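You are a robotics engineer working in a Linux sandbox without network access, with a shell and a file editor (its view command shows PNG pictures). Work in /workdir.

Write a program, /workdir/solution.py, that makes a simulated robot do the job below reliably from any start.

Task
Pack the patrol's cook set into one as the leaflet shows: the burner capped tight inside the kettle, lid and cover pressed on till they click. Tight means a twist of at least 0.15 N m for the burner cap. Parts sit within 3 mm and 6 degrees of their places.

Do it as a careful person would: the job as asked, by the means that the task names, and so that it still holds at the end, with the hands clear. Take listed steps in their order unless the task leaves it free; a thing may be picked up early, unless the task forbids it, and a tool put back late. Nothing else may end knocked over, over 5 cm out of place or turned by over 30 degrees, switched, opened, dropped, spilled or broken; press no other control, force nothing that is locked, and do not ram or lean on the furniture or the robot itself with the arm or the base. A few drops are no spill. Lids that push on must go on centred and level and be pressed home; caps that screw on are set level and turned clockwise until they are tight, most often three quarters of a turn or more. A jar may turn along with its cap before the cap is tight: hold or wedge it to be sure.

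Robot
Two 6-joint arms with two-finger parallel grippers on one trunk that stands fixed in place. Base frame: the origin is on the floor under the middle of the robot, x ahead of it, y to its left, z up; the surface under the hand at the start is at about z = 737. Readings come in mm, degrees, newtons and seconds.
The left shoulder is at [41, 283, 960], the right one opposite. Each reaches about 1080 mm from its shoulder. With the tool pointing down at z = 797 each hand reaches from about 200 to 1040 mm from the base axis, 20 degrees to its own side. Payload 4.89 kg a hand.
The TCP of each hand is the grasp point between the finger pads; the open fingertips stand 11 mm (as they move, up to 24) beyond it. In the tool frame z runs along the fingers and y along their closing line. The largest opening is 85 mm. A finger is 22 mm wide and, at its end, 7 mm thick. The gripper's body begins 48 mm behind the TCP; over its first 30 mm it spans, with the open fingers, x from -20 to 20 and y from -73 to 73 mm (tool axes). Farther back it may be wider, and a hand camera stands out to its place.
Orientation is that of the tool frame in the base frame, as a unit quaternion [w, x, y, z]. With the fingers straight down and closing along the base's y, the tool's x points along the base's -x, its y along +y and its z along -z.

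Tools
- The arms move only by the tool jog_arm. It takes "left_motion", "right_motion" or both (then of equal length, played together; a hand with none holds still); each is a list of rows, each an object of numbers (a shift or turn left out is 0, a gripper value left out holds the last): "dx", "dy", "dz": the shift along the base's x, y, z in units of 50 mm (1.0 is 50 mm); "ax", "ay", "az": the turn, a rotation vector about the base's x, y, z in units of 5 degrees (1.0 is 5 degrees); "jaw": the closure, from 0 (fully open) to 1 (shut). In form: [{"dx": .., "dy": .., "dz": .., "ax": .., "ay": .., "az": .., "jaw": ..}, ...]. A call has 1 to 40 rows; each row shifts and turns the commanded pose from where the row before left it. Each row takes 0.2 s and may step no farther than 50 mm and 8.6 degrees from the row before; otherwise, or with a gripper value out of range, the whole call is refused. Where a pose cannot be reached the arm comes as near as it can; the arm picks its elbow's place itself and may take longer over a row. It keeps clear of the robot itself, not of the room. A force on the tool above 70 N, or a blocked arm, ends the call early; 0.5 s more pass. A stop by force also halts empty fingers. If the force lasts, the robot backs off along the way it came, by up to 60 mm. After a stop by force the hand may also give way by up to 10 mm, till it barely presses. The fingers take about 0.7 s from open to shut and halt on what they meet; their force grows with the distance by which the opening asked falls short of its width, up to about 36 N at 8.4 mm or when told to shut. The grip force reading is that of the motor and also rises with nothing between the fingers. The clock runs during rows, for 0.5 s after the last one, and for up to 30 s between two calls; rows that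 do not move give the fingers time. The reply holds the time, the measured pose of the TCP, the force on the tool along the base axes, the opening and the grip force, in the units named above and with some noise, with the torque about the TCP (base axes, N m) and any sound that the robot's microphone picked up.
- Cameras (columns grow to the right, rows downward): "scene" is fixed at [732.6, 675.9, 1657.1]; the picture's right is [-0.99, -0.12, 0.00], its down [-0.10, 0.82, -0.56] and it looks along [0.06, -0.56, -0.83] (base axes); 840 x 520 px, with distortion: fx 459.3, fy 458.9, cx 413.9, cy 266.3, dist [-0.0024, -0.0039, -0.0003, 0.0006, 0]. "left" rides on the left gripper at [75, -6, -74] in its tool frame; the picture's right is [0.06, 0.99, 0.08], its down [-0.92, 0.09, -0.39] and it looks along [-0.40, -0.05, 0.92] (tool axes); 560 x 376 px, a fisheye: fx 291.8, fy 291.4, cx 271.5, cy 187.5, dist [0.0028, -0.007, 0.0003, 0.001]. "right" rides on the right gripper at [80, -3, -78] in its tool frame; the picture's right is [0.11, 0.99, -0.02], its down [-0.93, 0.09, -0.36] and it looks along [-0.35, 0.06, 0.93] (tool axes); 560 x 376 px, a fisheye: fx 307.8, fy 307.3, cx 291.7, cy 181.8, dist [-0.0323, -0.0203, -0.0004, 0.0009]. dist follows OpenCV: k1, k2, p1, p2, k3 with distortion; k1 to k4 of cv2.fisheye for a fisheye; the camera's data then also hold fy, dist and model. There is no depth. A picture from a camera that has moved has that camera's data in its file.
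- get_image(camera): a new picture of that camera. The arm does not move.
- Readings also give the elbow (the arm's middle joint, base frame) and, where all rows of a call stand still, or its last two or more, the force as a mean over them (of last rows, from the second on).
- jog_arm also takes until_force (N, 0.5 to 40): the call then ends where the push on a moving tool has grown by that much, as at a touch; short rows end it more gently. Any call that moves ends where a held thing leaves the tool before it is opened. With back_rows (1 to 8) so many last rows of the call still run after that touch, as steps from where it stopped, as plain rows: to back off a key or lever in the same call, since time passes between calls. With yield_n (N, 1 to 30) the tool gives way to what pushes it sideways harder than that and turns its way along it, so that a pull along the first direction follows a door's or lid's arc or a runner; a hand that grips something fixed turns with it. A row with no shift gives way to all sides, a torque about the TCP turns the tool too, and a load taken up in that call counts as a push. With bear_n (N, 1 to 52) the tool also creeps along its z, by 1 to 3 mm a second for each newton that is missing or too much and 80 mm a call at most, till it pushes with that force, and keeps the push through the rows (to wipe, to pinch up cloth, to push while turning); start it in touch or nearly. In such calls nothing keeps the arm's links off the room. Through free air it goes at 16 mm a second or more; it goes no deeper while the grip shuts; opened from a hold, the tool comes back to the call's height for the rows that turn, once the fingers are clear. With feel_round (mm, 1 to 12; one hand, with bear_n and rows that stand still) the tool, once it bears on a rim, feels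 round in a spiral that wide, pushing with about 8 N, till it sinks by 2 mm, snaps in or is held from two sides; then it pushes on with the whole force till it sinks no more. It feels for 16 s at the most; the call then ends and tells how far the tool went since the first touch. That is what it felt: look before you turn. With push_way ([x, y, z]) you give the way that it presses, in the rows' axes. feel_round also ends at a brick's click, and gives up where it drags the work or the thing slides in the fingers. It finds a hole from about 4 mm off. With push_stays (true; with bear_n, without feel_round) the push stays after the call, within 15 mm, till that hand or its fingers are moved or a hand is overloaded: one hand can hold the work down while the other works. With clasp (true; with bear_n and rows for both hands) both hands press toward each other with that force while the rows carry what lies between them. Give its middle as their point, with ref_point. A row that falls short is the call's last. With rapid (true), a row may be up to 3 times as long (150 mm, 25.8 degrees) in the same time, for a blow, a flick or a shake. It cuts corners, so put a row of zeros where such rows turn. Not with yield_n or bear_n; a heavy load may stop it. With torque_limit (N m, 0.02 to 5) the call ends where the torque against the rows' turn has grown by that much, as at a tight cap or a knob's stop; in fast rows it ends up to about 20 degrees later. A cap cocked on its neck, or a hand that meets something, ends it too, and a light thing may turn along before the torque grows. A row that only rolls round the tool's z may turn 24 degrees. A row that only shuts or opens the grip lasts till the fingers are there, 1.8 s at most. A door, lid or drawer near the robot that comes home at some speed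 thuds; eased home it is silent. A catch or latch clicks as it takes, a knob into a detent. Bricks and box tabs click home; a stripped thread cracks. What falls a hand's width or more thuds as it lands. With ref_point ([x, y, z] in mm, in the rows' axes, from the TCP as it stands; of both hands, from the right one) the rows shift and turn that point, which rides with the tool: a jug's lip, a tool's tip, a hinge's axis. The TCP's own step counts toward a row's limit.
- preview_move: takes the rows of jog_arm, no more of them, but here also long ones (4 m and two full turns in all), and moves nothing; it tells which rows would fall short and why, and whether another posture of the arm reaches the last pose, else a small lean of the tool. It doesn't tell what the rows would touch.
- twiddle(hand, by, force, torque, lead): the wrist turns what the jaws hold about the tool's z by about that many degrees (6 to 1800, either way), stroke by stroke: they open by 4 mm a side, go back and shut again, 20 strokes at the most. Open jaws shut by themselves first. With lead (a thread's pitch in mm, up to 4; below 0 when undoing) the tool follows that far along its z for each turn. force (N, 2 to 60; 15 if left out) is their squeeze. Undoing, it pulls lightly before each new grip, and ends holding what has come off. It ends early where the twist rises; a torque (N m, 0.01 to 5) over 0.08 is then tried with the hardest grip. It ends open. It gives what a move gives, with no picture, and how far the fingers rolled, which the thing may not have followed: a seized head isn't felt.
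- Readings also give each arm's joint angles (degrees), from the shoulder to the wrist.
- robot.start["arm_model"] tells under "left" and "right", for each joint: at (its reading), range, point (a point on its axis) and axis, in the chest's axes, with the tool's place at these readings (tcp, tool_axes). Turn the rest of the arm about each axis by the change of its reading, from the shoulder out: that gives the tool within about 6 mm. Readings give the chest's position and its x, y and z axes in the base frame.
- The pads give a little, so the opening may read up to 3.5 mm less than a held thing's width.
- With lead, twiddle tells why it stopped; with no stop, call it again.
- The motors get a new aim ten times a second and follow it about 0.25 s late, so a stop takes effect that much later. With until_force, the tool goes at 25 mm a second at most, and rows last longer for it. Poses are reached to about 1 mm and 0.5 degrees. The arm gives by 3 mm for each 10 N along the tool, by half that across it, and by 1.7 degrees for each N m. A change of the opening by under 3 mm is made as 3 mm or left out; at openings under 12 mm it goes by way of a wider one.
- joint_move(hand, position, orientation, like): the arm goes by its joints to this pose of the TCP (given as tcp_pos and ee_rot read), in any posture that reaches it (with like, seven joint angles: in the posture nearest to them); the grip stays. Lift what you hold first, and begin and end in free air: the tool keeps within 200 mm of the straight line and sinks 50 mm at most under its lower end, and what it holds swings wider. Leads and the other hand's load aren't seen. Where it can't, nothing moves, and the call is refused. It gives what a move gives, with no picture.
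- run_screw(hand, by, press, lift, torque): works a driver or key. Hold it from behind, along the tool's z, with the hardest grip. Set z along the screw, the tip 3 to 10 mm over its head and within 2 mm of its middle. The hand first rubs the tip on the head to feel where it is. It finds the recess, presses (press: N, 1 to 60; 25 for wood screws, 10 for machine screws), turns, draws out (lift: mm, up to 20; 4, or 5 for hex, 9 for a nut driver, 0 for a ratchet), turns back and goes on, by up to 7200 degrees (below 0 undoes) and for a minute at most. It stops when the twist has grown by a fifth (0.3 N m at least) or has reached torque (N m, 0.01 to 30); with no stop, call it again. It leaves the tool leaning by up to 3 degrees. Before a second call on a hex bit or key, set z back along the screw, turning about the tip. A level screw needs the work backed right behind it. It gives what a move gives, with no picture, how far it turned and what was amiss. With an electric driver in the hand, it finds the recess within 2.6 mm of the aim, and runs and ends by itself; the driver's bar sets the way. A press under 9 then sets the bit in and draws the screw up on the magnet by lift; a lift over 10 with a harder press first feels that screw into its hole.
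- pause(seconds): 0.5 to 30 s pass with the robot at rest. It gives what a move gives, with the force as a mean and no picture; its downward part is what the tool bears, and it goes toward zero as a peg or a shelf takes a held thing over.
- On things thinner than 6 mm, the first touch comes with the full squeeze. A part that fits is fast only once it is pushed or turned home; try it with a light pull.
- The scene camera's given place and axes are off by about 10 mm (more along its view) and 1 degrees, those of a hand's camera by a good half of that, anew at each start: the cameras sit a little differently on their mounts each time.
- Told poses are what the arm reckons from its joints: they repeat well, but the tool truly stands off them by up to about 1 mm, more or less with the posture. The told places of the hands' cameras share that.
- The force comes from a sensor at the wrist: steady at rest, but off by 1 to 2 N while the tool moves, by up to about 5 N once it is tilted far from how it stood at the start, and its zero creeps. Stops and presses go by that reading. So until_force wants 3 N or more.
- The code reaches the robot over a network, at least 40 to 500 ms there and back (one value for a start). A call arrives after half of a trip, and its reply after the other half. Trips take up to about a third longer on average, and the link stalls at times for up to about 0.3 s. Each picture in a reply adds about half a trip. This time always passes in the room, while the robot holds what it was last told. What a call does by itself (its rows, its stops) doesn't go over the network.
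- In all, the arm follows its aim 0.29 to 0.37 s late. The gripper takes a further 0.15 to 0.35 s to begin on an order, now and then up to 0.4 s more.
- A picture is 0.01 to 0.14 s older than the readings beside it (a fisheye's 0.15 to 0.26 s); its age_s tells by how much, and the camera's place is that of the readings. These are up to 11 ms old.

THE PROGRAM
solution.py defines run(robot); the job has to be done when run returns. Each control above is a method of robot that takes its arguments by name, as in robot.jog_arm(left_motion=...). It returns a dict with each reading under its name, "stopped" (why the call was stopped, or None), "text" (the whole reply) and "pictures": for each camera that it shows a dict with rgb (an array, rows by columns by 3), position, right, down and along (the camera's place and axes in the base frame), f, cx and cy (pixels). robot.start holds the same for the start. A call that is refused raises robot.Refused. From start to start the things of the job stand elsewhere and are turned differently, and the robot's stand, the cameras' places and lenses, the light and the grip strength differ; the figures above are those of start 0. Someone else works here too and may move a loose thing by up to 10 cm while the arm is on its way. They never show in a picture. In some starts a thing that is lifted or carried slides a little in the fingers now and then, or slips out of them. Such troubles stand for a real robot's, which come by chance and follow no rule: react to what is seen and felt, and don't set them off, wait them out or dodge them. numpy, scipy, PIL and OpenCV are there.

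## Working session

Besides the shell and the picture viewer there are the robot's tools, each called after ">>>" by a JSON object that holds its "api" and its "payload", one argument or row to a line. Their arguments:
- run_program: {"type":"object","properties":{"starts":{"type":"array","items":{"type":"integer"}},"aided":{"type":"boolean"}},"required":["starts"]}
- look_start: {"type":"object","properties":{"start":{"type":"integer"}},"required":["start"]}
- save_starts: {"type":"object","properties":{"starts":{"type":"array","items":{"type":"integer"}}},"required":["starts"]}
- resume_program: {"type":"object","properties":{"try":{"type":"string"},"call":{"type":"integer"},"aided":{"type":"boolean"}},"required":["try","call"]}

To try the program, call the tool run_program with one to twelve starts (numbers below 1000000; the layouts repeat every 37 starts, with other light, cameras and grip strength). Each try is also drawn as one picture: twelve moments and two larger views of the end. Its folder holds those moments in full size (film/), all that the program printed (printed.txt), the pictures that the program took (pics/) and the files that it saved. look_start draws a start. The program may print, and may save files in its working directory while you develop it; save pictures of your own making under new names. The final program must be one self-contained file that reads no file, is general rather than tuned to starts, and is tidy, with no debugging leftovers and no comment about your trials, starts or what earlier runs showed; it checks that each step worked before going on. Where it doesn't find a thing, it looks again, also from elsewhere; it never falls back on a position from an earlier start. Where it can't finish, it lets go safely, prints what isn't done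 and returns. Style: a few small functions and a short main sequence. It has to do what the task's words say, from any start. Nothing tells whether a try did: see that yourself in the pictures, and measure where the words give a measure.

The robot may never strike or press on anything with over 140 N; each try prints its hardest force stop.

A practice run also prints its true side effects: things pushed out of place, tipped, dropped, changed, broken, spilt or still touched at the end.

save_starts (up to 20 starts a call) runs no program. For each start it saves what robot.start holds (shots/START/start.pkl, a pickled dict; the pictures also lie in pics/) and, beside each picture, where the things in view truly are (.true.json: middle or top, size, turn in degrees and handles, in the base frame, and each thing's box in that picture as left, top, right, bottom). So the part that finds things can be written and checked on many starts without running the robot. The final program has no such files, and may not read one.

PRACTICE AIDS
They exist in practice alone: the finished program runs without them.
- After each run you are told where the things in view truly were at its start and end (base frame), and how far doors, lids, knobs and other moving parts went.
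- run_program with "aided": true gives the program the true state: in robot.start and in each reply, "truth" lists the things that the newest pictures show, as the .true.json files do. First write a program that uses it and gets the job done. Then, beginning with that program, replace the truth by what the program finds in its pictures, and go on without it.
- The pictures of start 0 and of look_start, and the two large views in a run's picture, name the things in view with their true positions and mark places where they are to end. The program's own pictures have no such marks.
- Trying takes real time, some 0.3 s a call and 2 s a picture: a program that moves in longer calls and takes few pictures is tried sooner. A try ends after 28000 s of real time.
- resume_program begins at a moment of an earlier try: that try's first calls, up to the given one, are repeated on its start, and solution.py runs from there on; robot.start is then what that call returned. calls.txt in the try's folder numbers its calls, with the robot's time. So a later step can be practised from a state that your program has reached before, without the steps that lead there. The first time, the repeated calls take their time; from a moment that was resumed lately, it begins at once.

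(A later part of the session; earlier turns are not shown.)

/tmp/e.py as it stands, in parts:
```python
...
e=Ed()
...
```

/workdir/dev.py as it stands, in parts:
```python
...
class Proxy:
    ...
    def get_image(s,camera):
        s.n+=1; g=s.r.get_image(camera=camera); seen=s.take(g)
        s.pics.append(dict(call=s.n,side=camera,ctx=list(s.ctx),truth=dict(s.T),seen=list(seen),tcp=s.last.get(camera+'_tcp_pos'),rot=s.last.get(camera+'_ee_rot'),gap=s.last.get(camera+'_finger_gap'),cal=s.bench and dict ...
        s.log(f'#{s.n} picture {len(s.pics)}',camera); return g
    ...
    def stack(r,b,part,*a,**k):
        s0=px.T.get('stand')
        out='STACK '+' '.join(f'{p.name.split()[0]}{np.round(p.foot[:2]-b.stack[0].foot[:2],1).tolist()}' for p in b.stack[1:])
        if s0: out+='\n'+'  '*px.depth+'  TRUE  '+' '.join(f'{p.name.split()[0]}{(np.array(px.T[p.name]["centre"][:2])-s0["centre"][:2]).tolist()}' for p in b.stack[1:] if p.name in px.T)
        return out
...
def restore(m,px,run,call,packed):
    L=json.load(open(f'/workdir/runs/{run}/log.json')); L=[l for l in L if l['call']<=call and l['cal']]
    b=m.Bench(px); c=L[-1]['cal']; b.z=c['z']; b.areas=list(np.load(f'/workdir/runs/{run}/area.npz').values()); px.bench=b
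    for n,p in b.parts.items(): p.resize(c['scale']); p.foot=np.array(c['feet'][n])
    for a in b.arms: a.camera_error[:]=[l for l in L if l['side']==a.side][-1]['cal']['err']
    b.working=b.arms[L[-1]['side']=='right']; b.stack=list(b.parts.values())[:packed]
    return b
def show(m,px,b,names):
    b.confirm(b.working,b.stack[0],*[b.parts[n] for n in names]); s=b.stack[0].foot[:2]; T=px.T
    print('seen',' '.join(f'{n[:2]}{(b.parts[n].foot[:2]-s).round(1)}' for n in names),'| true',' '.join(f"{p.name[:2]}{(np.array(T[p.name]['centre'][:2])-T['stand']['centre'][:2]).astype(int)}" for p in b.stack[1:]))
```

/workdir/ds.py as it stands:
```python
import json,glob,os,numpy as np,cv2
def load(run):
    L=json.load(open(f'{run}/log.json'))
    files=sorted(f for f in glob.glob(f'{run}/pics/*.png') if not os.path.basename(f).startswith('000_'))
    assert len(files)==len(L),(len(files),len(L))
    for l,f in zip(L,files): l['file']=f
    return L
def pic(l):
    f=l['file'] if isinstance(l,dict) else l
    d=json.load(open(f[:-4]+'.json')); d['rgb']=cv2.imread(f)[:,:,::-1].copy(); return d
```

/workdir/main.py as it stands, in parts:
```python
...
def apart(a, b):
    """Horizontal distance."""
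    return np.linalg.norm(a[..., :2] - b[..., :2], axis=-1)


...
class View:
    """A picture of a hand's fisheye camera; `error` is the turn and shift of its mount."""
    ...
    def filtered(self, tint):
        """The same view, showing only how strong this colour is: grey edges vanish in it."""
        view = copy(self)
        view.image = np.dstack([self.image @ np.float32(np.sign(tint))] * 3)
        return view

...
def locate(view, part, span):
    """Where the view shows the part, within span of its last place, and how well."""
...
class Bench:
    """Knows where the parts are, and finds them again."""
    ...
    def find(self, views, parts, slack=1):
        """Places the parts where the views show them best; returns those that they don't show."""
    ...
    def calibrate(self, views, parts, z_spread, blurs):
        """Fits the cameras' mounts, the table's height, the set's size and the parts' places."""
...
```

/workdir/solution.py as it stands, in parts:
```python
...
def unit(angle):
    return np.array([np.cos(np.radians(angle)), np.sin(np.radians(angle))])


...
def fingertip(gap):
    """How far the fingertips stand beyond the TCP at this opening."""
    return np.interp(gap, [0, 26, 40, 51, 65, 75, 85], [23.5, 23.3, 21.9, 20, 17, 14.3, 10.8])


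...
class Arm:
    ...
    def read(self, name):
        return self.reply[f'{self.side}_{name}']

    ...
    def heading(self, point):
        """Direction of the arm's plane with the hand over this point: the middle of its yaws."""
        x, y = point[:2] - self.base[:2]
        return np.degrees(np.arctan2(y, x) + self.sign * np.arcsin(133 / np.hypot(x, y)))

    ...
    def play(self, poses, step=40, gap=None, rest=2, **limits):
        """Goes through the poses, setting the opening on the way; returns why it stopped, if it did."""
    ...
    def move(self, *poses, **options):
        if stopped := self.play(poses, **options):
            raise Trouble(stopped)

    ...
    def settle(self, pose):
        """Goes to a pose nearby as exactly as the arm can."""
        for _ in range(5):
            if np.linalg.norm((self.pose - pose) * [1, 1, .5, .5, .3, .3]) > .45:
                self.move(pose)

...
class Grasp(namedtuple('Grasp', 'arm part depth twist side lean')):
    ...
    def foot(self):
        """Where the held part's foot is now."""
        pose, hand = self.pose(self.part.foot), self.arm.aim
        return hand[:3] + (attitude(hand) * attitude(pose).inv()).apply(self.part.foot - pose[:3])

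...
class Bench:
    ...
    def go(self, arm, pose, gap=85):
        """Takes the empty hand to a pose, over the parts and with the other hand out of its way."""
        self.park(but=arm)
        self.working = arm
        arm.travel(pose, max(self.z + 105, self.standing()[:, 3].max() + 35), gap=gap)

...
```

View /workdir/v/m.png

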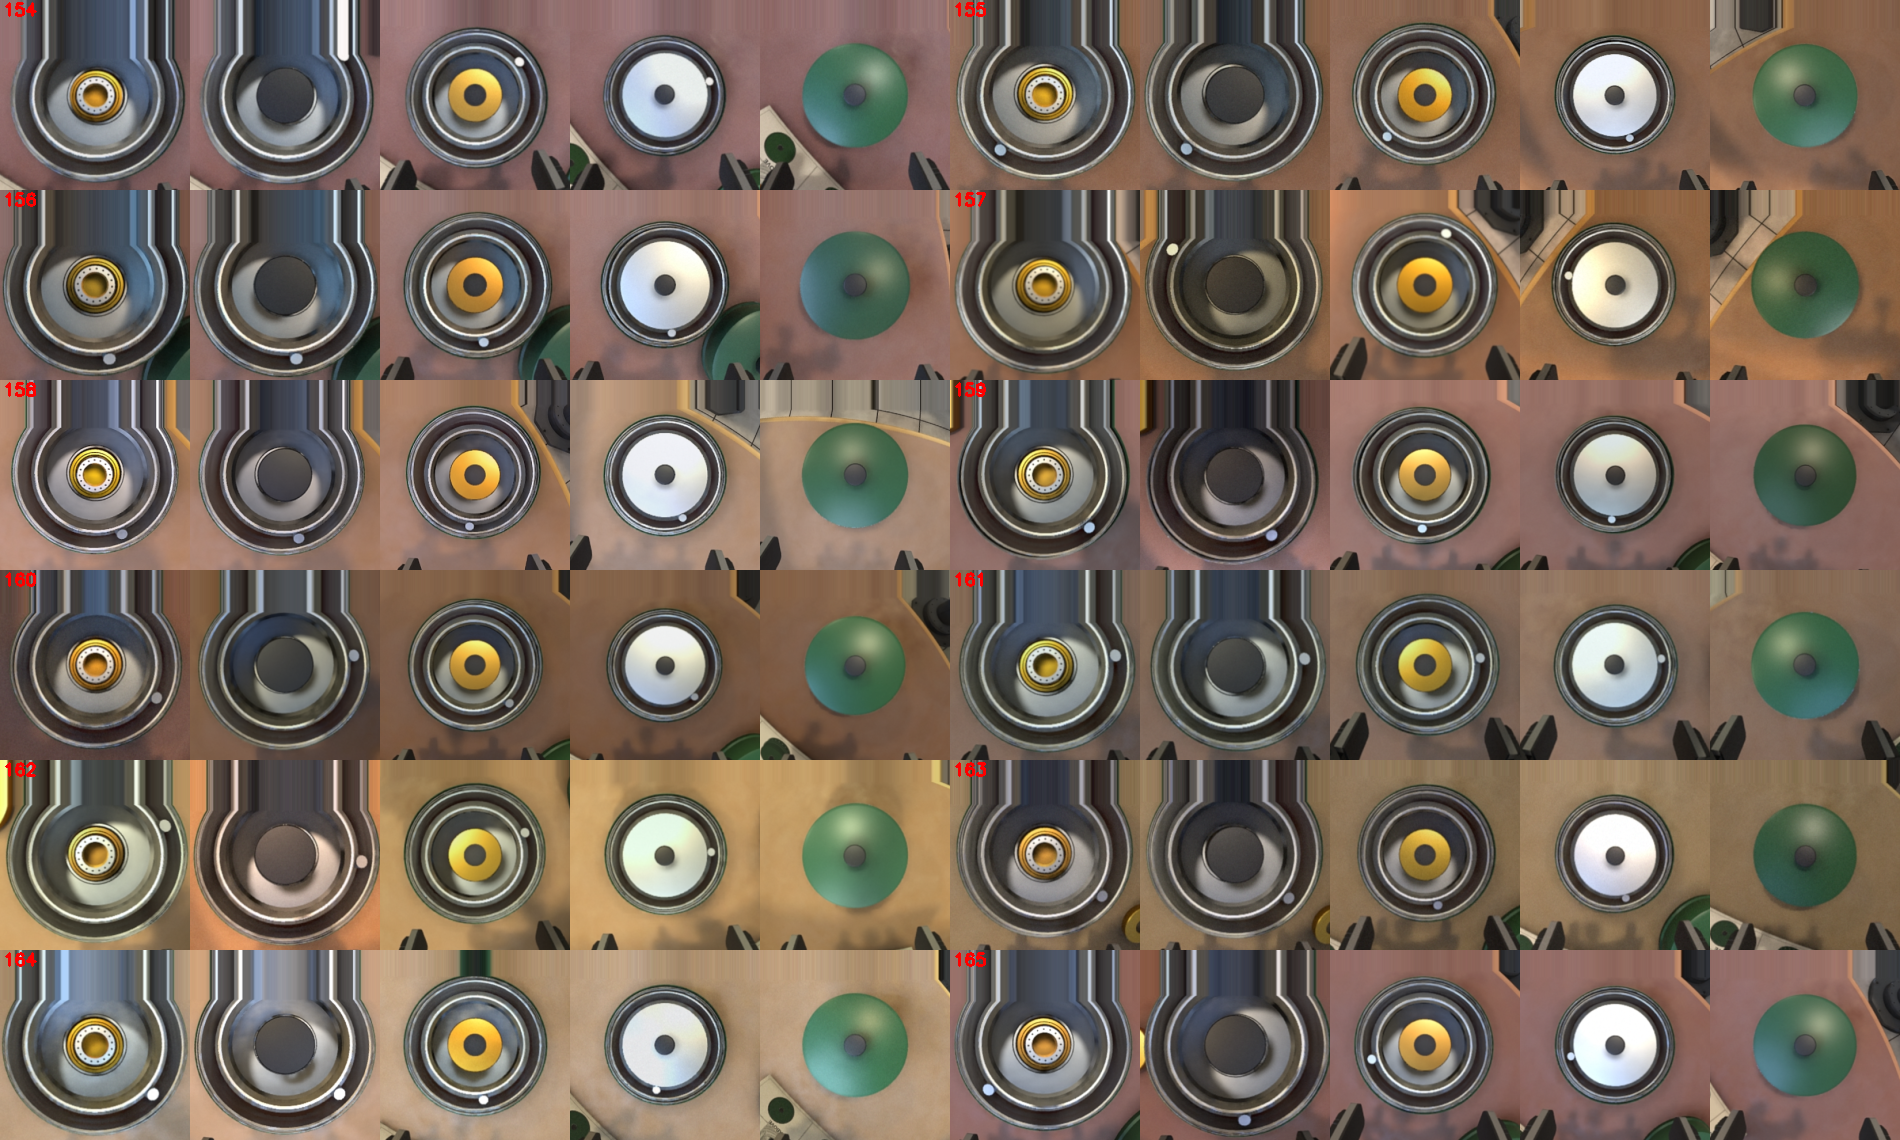

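```bash
cd /workdir && cat > t_when.py <<'E'
import sys,glob,os,json,pickle,numpy as np,cv2,main as m
from dataclasses import replace
from ds import pic
d='runs/'+sys.argv[1]
F=sorted((f for f in glob.glob(d+'/pics/*.png') if not os.path.basename(f).startswith('000_')),key=lambda f:int(os.path.basename(f).split('_')[0]))
class Rb: start=pickle.load(open('shots/0/start.pkl','rb'))
b=m.Bench(Rb); V=lambda f: m.View(pic(f),b.arms['right' in os.path.basename(f)].camera_error)
views=[V(f) for f in F[:12]]; P=b.parts; parts=list(P.values())
dis=[P[n] for n in('stand','cover','lid','simmer ring','flame ring')]
miss=b.find(views,dis,slack=4); b.calibrate(views,[p for p in dis if p not in miss],10,(8,8,6,6,4,4,3,2,2)); b.find(views,parts)
b.calibrate(views+[V(f) for f in F[12:22]],parts,10,(10,8,6,4,3,2,2,1.5,1.5,1,1))
pos=[np.array(json.load(open(f[:-4]+'.json'))['position']) for f in F]; end=pos[-1]
def loc(v,n,at,span=8):
    p=P[n]; p.foot=np.r_[at[:2],b.z+p.seat]
    if n=='stand': return m.locate(v.filtered(p.tint),replace(p,rings=[(*max(p.rings)[:2],-1)],tint=m.ANY),span)
    return m.locate(v,replace(p,rings=p.rims),span)
for f,p in zip(F,pos):
    if m.apart(p,end)<30 and 235<p[2]-b.z<275:
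        v=V(f); o,s=loc(v,'stand',p,15); print(os.path.basename(f),o.round(1),round(s,2),*[f'{n[:2]}{(r[0]-o).round(1)} {r[1]:.2f}' for n in('large billy','medium billy','small billy','kettle') for r in [loc(v,n,o,4.5)] if r[1]>.15])
E
python3 t_when.py 031_start159; python3 t_when.py 031_start156
```

```text
135_right.png [757.3   8.6] 0.79 la[-1.5 -3.9] 0.19
159_right.png [757.2   8.4] 0.7 la[ 0.2 -0.9] 0.55 me[-1.9  0.6] 0.32 sm[1.2 4.7] 0.33 ke[3.  4.6] 0.23
161_right.png [757.1   8.5] 0.67 la[ 0.2 -0.9] 0.56 me[-2.2  0.8] 0.32 sm[1.2 4.7] 0.30 ke[ 1.7 -0.9] 0.19
170_right.png [757.1   8.3] 0.7 la[ 0.2 -0.9] 0.54 me[-2.2  0.9] 0.31 sm[1.6 4.7] 0.31 ke[0.6 0.9] 0.18
188_right.png [757.2   8.3] 0.68 la[-0.1 -0.9] 0.37 me[ 0.7 -1. ] 0.54 sm[5.  1.5] 0.27 ke[2.4 0.9] 0.33
190_right.png [757.1   8.5] 0.7 la[ 0.1 -0.9] 0.37 me[ 0.8 -1. ] 0.51 sm[5.1 0.2] 0.29 ke[4.  0.9] 0.34
205_right.png [757.1   8.6] 0.68 la[ 0.1 -0.9] 0.42 me[ 0.8 -0. ] 0.56 sm[-0.6 -2.6] 0.30 ke[3.9 1.8] 0.34
210_right.png [757.    8.4] 0.71 la[ 0.1 -0.9] 0.43 me[0.8 0.1] 0.54 sm[-0.5 -2.5] 0.30 ke[3.8 1.8] 0.34
230_right.png [757.    8.5] 0.7 la[ 0. -1.] 0.50 me[0.8 0.6] 0.48 sm[-0.  -1.8] 0.53 ke[-2.3 -1.7] 0.27
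232_right.png [757.3   8.6] 0.69 la[ 0. -1.] 0.50 me[1.2 1.5] 0.46 sm[ 0.  -1.7] 0.52 ke[-0.4 -1. ] 0.37
244_right.png [756.9   8.3] 0.71 la[ 0.1 -1. ] 0.47 me[-3.1 -1.2] 0.37 sm[0.6 0.2] 0.49 ke[0.2 0.5] 0.37
250_left.png [757.8   9.1] 0.71 la[ 0.1 -1.1] 0.50 me[-3.  -0.4] 0.43 sm[0.8 0.1] 0.56 ke[ 0.3 -1. ] 0.35
301_left.png [758.3   8.9] 0.61 la[ 0.9 -2.8] 0.53 me[ 4.1 -2.2] 0.36 sm[2.  3.1] 0.36 ke[ 0.9 -2.4] 0.23
325_left.png [758.3   9. ] 0.68 la[ 1.1 -3. ] 0.58 me[-1.2 -0.4] 0.51 sm[ 1.8 -2.2] 0.71 ke[ 0.1 -0.5] 0.76
523_left.png [758.3   8.9] 0.67 la[ 1.2 -2.9] 0.55 me[1.7 0.3] 0.49 sm[ 3.1 -3.2] 0.72 ke[ 1.8 -2. ] 0.79
538_left.png [758.2   8.8] 0.68 la[ 0.6 -2.2] 0.58 me[-2.3 -0.3] 0.50 sm[ 0.8 -1.1] 0.72 ke[-1.1  0.7] 0.79
552_left.png [757.9   8.9] 0.7 la[ 0.  -0.3] 0.40 me[ 0.4 -2.7] 0.49 sm[-0.8  0.4] 0.75 ke[-3.   2.5] 0.77
661_left.png [758.2   9. ] 0.7 la[ 0.5 -2.2] 0.50 me[-0.1 -1.3] 0.57 sm[-1.4  1.8] 0.72 ke[-3.2  3.6] 0.31
673_left.png [758.3   9. ] 0.67 la[ 0.7 -2.7] 0.39 me[ 3.6 -0.3] 0.44 sm[ 0.3 -0.6] 0.72 ke[-1.2  0.9] 0.35
675_left.png [758.1   8.9] 0.68 la[ 0.6 -2.6] 0.41 me[ 3.7 -0.8] 0.45 sm[ 0.3 -0.5] 0.72 ke[-1.2  0.9] 0.35
683_left.png [758.   9.] 0.66 la[ 0.7 -2.6] 0.40 me[ 3.8 -1. ] 0.44 sm[ 0.3 -0.5] 0.71 ke[ 0. -0.] 0.35
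688_left.png [758.2   8.7] 0.68 la[ 0.7 -2.6] 0.40 me[ 3.7 -0.3] 0.44 sm[ 0.2 -0.6] 0.72 ke[-0. -0.] 0.36
082_right.png [799.2 -74.1] 0.77
106_left.png [780.3 -57.7] 0.75 la[-2.3  1.5] 0.19
134_left.png [780.1 -57.6] 0.54 la[ 1.3 -0.3] 0.66 me[-1.  -2.3] 0.35 sm[-4.5  1.3] 0.32 ke[2.6 5.6] 0.17
136_left.png [779.9 -57.8] 0.53 la[ 1.3 -0.3] 0.67 me[-1.2 -2.3] 0.35 sm[-4.3  2.6] 0.31 ke[2.7 1.5] 0.18
145_left.png [779.9 -57.8] 0.59 la[ 0.1 -0.2] 0.68 me[-2.4 -2.1] 0.34 sm[0.3 6. ] 0.26 ke[2.  1.5] 0.17
151_right.png [779.8 -57.5] 0.64 la[ 0.1 -0.2] 0.65 me[-0.2  2.5] 0.35 sm[0.6 5.1] 0.28 ke[4.3 3.8] 0.22
168_right.png [779.9 -57.4] 0.6 la[-0.1 -0.2] 0.45 me[ 1.  -0.2] 0.66 sm[-0.5  1.8] 0.31 ke[ 3.3 -0.8] 0.34
170_right.png [779.8 -57.3] 0.62 la[-0.1 -0.2] 0.45 me[ 0.9 -0.2] 0.65 sm[-0.5  2.2] 0.33 ke[ 4.4 -0.1] 0.32
175_right.png [779.8 -57.4] 0.6 la[-0.1 -0.1] 0.45 me[ 0.9 -0.2] 0.64 sm[-0.6  2.3] 0.32 ke[ 4.3 -0.2] 0.31
200_right.png [779.8 -57.4] 0.59 la[-0.2 -0.1] 0.50 me[ 2.8 -1.1] 0.44 sm[0.2 0.6] 0.63 ke[-2.4 -1.7] 0.28
202_right.png [780.  -57.3] 0.6 la[-0.1 -0.2] 0.51 me[-2.7 -2.2] 0.45 sm[0.3 0.6] 0.65 ke[ 0.4 -0.4] 0.32
206_right.png [779.7 -57.2] 0.61 la[-0.  -0.2] 0.50 me[-2.7 -2. ] 0.46 sm[0.4 0.6] 0.66 ke[ 0.4 -0.4] 0.32
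224_right.png [779.8 -57.4] 0.61 la[ 0.  -0.2] 0.50 me[ 3.2 -1.4] 0.45 sm[0.4 0.7] 0.73 ke[1.3 0.5] 0.76
236_right.png [779.9 -57.5] 0.58 la[-0.1 -0.2] 0.48 me[ 2.4 -2.4] 0.43 sm[0.8 0.7] 0.71 ke[0.7 0.3] 0.77
379_left.png [779.8 -57.7] 0.59 la[-0.4 -0.1] 0.54 me[ 3.5 -2.3] 0.44 sm[ 1.1 -0.7] 0.73 ke[ 1.1 -1.6] 0.79
391_left.png [779.8 -57.8] 0.61 la[-0.1 -0.2] 0.49 me[ 2.7 -2.1] 0.47 sm[-0.2 -0.1] 0.72 ke[-0.7 -0.6] 0.79
468_left.png [779.8 -57.7] 0.58 la[-0.4 -0.1] 0.49 me[ 2.9 -2.4] 0.44 sm[ 0.2 -0.4] 0.73 ke[ 2.3 -1.7] 0.36
470_left.png [779.6 -57.7] 0.58 la[-0.4 -0.1] 0.49 me[ 3.5 -0.3] 0.44 sm[ 0.2 -0.4] 0.73 ke[ 2.2 -1.7] 0.36
486_left.png [779.8 -57.7] 0.57 la[-0.3 -0.1] 0.44 me[ 0.6 -0.6] 0.52 sm[-1.7  1.4] 0.74 ke[0.2 1. ] 0.36
490_left.png [779.8 -57.5] 0.62 la[-0.1 -0.1] 0.45 me[ 0.5 -0.6] 0.52 sm[-1.7  1.5] 0.75 ke[0.3 0.9] 0.37
```

```bash
cd /workdir && grep -n -A3 "< press_home" runs/030_start120/trace.txt | sed 's/  */ /g' | cut -c1-150 | head -5; grep -A12 "< press_home" runs/030_start141/trace.txt | grep picture | head -1;  grep -A12 "< press_home" runs/030_start120/trace.txt | grep picture | head -1
cat > exp/sq.py <<'E'
import sys
sys.path.insert(0,'/workdir')
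import dev, numpy as np
RUN,CALL='030_start120',559
def square(m,b,pot,off=(0,0),reach=11.5,sides=(0,180,90,270)):
    arm,mid=b.working,b.stack[0].foot[:2]+off
    for side in sides:
        out=np.r_[m.unit(arm.heading(mid)+side),0,0,0,0]
        pose=np.r_[mid,b.z+pot.seat+pot.height-4.5+m.fingertip(0),arm.heading(mid)+side%180,0,0]+(pot.radius+reach)*out
        b.go(arm,pose+7*out+12*m.UP,gap=0); arm.settle(pose+7*out); arm.play([pose],step=1.5); f=arm.read('ft_force'); e=(arm.pose-pose)
        print('   ',pot.name[:2],side,'radial miss %.1f z %.1f'%(e@out,e[2]),f); arm.move(pose+7*out)
def body(m,px):
    b=dev.restore(m,px,RUN,CALL,10); N=['large billy','small billy','lid']; P=b.parts
    dev.show(m,px,b,N)
    for n in('large billy','medium billy','small billy'):
        square(m,b,P[n]); dev.show(m,px,b,N)
    print('disturb'); h=b.working.heading(b.stack[0].foot); print(m.unit(h))
    for n,s in(('large billy',0),('medium billy',90),('small billy',180)):
        square(m,b,P[n],reach=8.5,sides=[s]); dev.show(m,px,b,N)
    for n in('large billy','medium billy','small billy'):
        square(m,b,P[n]); dev.show(m,px,b,N)
def run(robot): dev.run(robot,body=body)
E
cp exp/sq.py solution.py
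```

```text
1612: < press_home 
1613- > confirm(left, <lid [794.4, 4.3, 810.3]>)
1614- > close_view(left, <lid [794.4, 4.3, 810.3]>)
1615- #558 1235.0s L 15 [37.2, 35.8, -8.8, -3.2, 19.3, 60.1] [85.0] -> [831.7, 40.1, 853.5] F [-0.3, 1.4, -0.9] Tz 0.06 gap 85.3 
--
        #499 picture 130 left
        #559 picture 136 left
```

>>> {"api": "resume_program", "payload": {
  "try": "030_start120",
  "call": 559,
  "aided": true
}}

```text
start 120: the program ran to its end; ended at 1235 s after 0 calls; force stops 0; side effects: none; picture: runs/032_start120/film.png
truly, at the start (base frame, mm): cooker stand middle [915.0, -218.0, 765.0], turned -100.0 degrees; large billy middle [790.0, -14.0, 767.0], turned 174.0 degrees; medium billy middle [979.0, 17.0, 769.0], turned 173.0 degrees; small billy middle [797.0, -649.0, 770.0], turned -176.0 degrees; camp kettle middle [750.0, -435.0, 770.0], turned 171.0 degrees; spirit burner middle [939.0, 209.0, 754.0], turned -166.0 degrees; flame ring middle [757.0, -132.0, 750.0], turned 4.0 degrees; simmer ring middle [1046.0, -279.0, 748.0], turned 162.0 degrees; burner cap middle [843.0, 252.0, 751.0], turned -80.0 degrees; camp kettle lid middle [934.0, 332.0, 752.0], turned 25.0 degrees; cooker cover middle [942.0, -450.0, 778.0], turned 11.0 degrees
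truly, at the end (base frame, mm): cooker stand middle [793.0, 6.0, 765.0], turned -83.0 degrees; large billy middle [793.0, 4.0, 770.0], turned 176.0 degrees; medium billy middle [794.0, 4.0, 776.0], turned 170.0 degrees; small billy middle [795.0, 5.0, 781.0], turned -128.0 degrees; camp kettle middle [794.0, 4.0, 785.0], turned -158.0 degrees; camp kettle lid middle [794.0, 4.0, 819.0], turned 1.0 degrees; cooker cover middle [942.0, -450.0, 778.0], turned 11.0 degrees
Traceback (most recent call last):
  File "/workdir/dev.py", line 83, in run
    try: (body or (lambda m,px: m.run(px)))(m,px)
         ~~~~~~~~~~~~~~~~~~~~~~~~~~~~~~~~~~^^^^^^
  File "solution.py", line 13, in body
    b=dev.restore(m,px,RUN,CALL,10); N=['large billy','small billy','lid']; P=b.parts
  File "/workdir/dev.py", line 90, in restore
    b=m.Bench(px); c=L[-1]['cal']; b.z=c['z']; b.areas=list(np.load(f'/workdir/runs/{run}/area.npz').values()); px.bench=b
  File "/workdir/runs/032_start120/main_used.py", line 387, in __init__
    self.arms = [Arm(robot, 'left'), Arm(robot, 'right')]
                                     ~~~^^^^^^^^^^^^^^^^
  File "/workdir/runs/032_start120/main_used.py", line 256, in __init__
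    camera, to_tool = robot.start['pictures'][side], attitude(self.aim).inv()
                      ~~~~~~~~~~~~~~~~~~~~~~~^^^^^^
KeyError: 'right'

END calls 0 pictures 0 time 1235 cpu 0
```

```bash
cd /workdir && python3 - <<'E'
s=open('dev.py').read()
s=s.replace("    b=m.Bench(px); c=L[-1]","    px.start=dict(px.start); px.start['pictures']={k:px.r.get_image(camera=k)['pictures'][k] for k in('left','right')}\n    b=m.Bench(px); c=L[-1]")
open('dev.py','w').write(s)
E
```

```text
(no output)
```

>>> {"api": "resume_program", "payload": {
  "try": "030_start120",
  "call": 559,
  "aided": true
}}

```text
start 120: the program ran to its end; ended at 1239 s after 4 calls; force stops 0; side effects: none; picture: runs/033_start120/film.png
truly, at the start (base frame, mm): cooker stand middle [915.0, -218.0, 765.0], turned -100.0 degrees; large billy middle [790.0, -14.0, 767.0], turned 174.0 degrees; medium billy middle [979.0, 17.0, 769.0], turned 173.0 degrees; small billy middle [797.0, -649.0, 770.0], turned -176.0 degrees; camp kettle middle [750.0, -435.0, 770.0], turned 171.0 degrees; spirit burner middle [939.0, 209.0, 754.0], turned -166.0 degrees; flame ring middle [757.0, -132.0, 750.0], turned 4.0 degrees; simmer ring middle [1046.0, -279.0, 748.0], turned 162.0 degrees; burner cap middle [843.0, 252.0, 751.0], turned -80.0 degrees; camp kettle lid middle [934.0, 332.0, 752.0], turned 25.0 degrees; cooker cover middle [942.0, -450.0, 778.0], turned 11.0 degrees
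truly, at the end (base frame, mm): cooker stand middle [793.0, 6.0, 765.0], turned -83.0 degrees; large billy middle [793.0, 4.0, 770.0], turned 176.0 degrees; medium billy middle [794.0, 4.0, 776.0], turned 170.0 degrees; small billy middle [795.0, 5.0, 781.0], turned -128.0 degrees; camp kettle middle [794.0, 4.0, 785.0], turned -158.0 degrees; camp kettle lid middle [794.0, 4.0, 819.0], turned 1.0 degrees; cooker cover middle [942.0, -450.0, 778.0], turned 11.0 degrees
ile "/workdir/dev.py", line 98, in show
    print('seen',' '.join(f'{n[:2]}{(b.parts[n].foot[:2]-s).round(1)}' for n in names),'| true',' '.join(f"{p.name[:2]}{(np.array(T[p.name]['centre'][:2])-T['stand']['centre'][:2]).astype(int)}" for p in b.stack[1:]))
                                                                                                ~~~~~~~~^^^^^^^^^^^^^^^^^^^^^^^^^^^^^^^^^^^^^^^^^^^^^^^^^^^^^^^^^^^^^^^^^^^^^^^^^^^^^^^^^^^^^^^^^^^^^^^^^^^^^^^^^^^^^^^^
  File "/workdir/dev.py", line 98, in <genexpr>
    print('seen',' '.join(f'{n[:2]}{(b.parts[n].foot[:2]-s).round(1)}' for n in names),'| true',' '.join(f"{p.name[:2]}{(np.array(T[p.name]['centre'][:2])-T['stand']['centre'][:2]).astype(int)}" for p in b.stack[1:]))
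                                                                                                                                  ~^^^^^^^^
KeyError: 'burner'

END calls 2 pictures 1 time 1238 cpu 0
```

```bash
cd /workdir && sed -i 's/.astype(int)}" for p in b.stack\[1:\]))/.astype(int)}" for p in b.stack[1:] if p.name in T),"stand",s.round(1))/' dev.py && tail -2 dev.py | cut -c1-300
```

```text
    b.confirm(b.working,b.stack[0],*[b.parts[n] for n in names]); s=b.stack[0].foot[:2]; T=px.T
    print('seen',' '.join(f'{n[:2]}{(b.parts[n].foot[:2]-s).round(1)}' for n in names),'| true',' '.join(f"{p.name[:2]}{(np.array(T[p.name]['centre'][:2])-T['stand']['centre'][:2]).astype(int)}" for p in b.stack[1:] if p.name in T),"stand",s.round(1))
```

>>> {"api": "resume_program", "payload": {
  "try": "030_start120",
  "call": 559,
  "aided": true
}}

```text
start 120: the program ran to its end; ended at 1597 s after 184 calls; force stops 0; side effects: none; picture: runs/034_start120/film.png
truly, at the start (base frame, mm): cooker stand middle [915.0, -218.0, 765.0], turned -100.0 degrees; large billy middle [790.0, -14.0, 767.0], turned 174.0 degrees; medium billy middle [979.0, 17.0, 769.0], turned 173.0 degrees; small billy middle [797.0, -649.0, 770.0], turned -176.0 degrees; camp kettle middle [750.0, -435.0, 770.0], turned 171.0 degrees; spirit burner middle [939.0, 209.0, 754.0], turned -166.0 degrees; flame ring middle [757.0, -132.0, 750.0], turned 4.0 degrees; simmer ring middle [1046.0, -279.0, 748.0], turned 162.0 degrees; burner cap middle [843.0, 252.0, 751.0], turned -80.0 degrees; camp kettle lid middle [934.0, 332.0, 752.0], turned 25.0 degrees; cooker cover middle [942.0, -450.0, 778.0], turned 11.0 degrees
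truly, at the end (base frame, mm): cooker stand middle [794.0, 5.0, 765.0], turned -83.0 degrees; large billy middle [797.0, 3.0, 770.0], turned 176.0 degrees; medium billy middle [799.0, 4.0, 776.0], turned 168.0 degrees; small billy middle [800.0, 2.0, 781.0], turned -133.0 degrees; camp kettle middle [799.0, 2.0, 785.0], turned -163.0 degrees; camp kettle lid middle [799.0, 2.0, 819.0], turned -3.0 degrees; cooker cover middle [942.0, -450.0, 778.0], turned 11.0 degrees
4]
    la 180 radial miss -0.5 z 0.0 [-0.3, 1.3, -0.2]
    la 90 radial miss 0.2 z 0.1 [-0.4, 1.3, 0.0]
    la 270 radial miss 0.2 z -0.1 [-1.0, 0.2, 0.6]
seen la[ 0.9 -1.5] sm[ 0.1 -0.7] li[-0.5 -1.4] | true la[ 0 -2] me[-2 -1] sm[ 0 -1] ke[-1 -2] li[-1 -2] stand [793.8   5.5]
    me 0 radial miss -11.4 z 11.2 [-2.6, 1.8, 18.0]
    me 180 radial miss 0.2 z 0.2 [-0.8, 1.2, -0.1]
    me 90 radial miss 0.2 z 0.2 [-0.1, 0.8, -0.1]
    me 270 radial miss 0.3 z 0.7 [-0.6, 0.8, 0.3]
seen la[ 1.5 -1.9] sm[ 2.1 -0.6] li[ 1.5 -1.4] | true la[ 1 -2] me[ 0 -1] sm[ 2 -1] ke[ 1 -2] li[ 1 -2] stand [794.    5.5]
    sm 0 radial miss -7.7 z 4.0 [-1.1, 1.8, 7.5]
    sm 180 radial miss 0.1 z -0.2 [-0.7, 0.9, 0.6]
    sm 90 radial miss 0.2 z 0.0 [-0.4, 1.2, -0.2]
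    sm 270 radial miss 0.2 z 0.0 [-0.6, 1.0, 0.1]
seen la[ 2.  -2.1] sm[ 2.4 -1.2] li[ 1.8 -2. ] | true la[ 1 -2] me[ 0 -1] sm[ 2 -2] ke[ 2 -2] li[ 2 -2] stand [793.9   5.5]
disturb
[ 0.94 -0.35]
    la 0 radial miss -13.0 z 18.3 [-3.5, 2.3, 31.7]
seen la[ 1.4 -2.2] sm[ 0.3 -7.9] li[-0.7 -8.5] | true la[ 1 -3] me[ 0 -5] sm[ 0 -8] ke[-1 -9] li[-1 -9] stand [794.1   5.7]
    me 90 radial miss 0.0 z -0.2 [-0.1, 0.9, 0.1]
seen la[ 1.4 -2.2] sm[ 0.3 -7.8] li[-0.7 -8.4] | true la[ 1 -3] me[ 0 -5] sm[ 0 -8] ke[-1 -9] li[-1 -9] stand [794.1   5.8]
    sm 180 radial miss 0.3 z -0.1 [-0.9, 0.8, 0.1]
seen la[ 1.4 -2.1] sm[ 0.3 -7.8] li[-0.7 -8.4] | true la[ 1 -3] me[ 0 -5] sm[ 0 -8] ke[-1 -9] li[-1 -9] stand [794.2   5.5]
    la 0 radial miss -16.3 z 18.4 [-1.8, 3.2, 30.4]
    la 180 radial miss -0.1 z -0.5 [-0.7, 0.8, 0.2]
    la 90 radial miss -0.1 z -0.3 [-0.7, 1.1, 0.2]
    la 270 radial miss 0.4 z 0.3 [-0.4, 0.2, 0.6]
seen la[ 2.2 -1.3] sm[ 3.4 -5.4] li[ 2.5 -6. ] | true la[ 3 -2] me[ 3 -4] sm[ 4 -5] ke[ 3 -6] li[ 3 -6] stand [794.3   5.1]
    me 0 radial miss -12.4 z 11.0 [-1.9, 1.9, 19.6]
    me 180 radial miss -0.1 z 0.6 [-0.5, 0.9, -0.2]
    me 90 radial miss 0.2 z 0.5 [-0.1, 1.4, 0.1]
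    me 270 radial miss 0.1 z -0.1 [-0.6, 0.3, 0.0]
seen la[ 2.4 -1.5] sm[ 4.5 -3.5] li[ 3.7 -4.2] | true la[ 3 -2] me[ 4 -2] sm[ 5 -4] ke[ 4 -4] li[ 4 -4] stand [794.7   5. ]
    sm 0 radial miss -9.3 z 4.4 [0.0, 1.8, 6.2]
    sm 180 radial miss 0.0 z 0.1 [-1.1, 1.0, 0.5]
    sm 90 radial miss 0.2 z -0.3 [-0.2, 1.6, 0.0]
    sm 270 radial miss 0.1 z -0.1 [-0.6, 0.7, -0.2]
seen la[ 2.6 -1.6] sm[ 5.6 -2.5] li[ 4.7 -3.2] | true la[ 3 -2] me[ 5 -1] sm[ 6 -3] ke[ 5 -3] li[ 5 -3] stand [794.5   4.7]
END calls 182 pictures 10 time 1596 cpu 2
```

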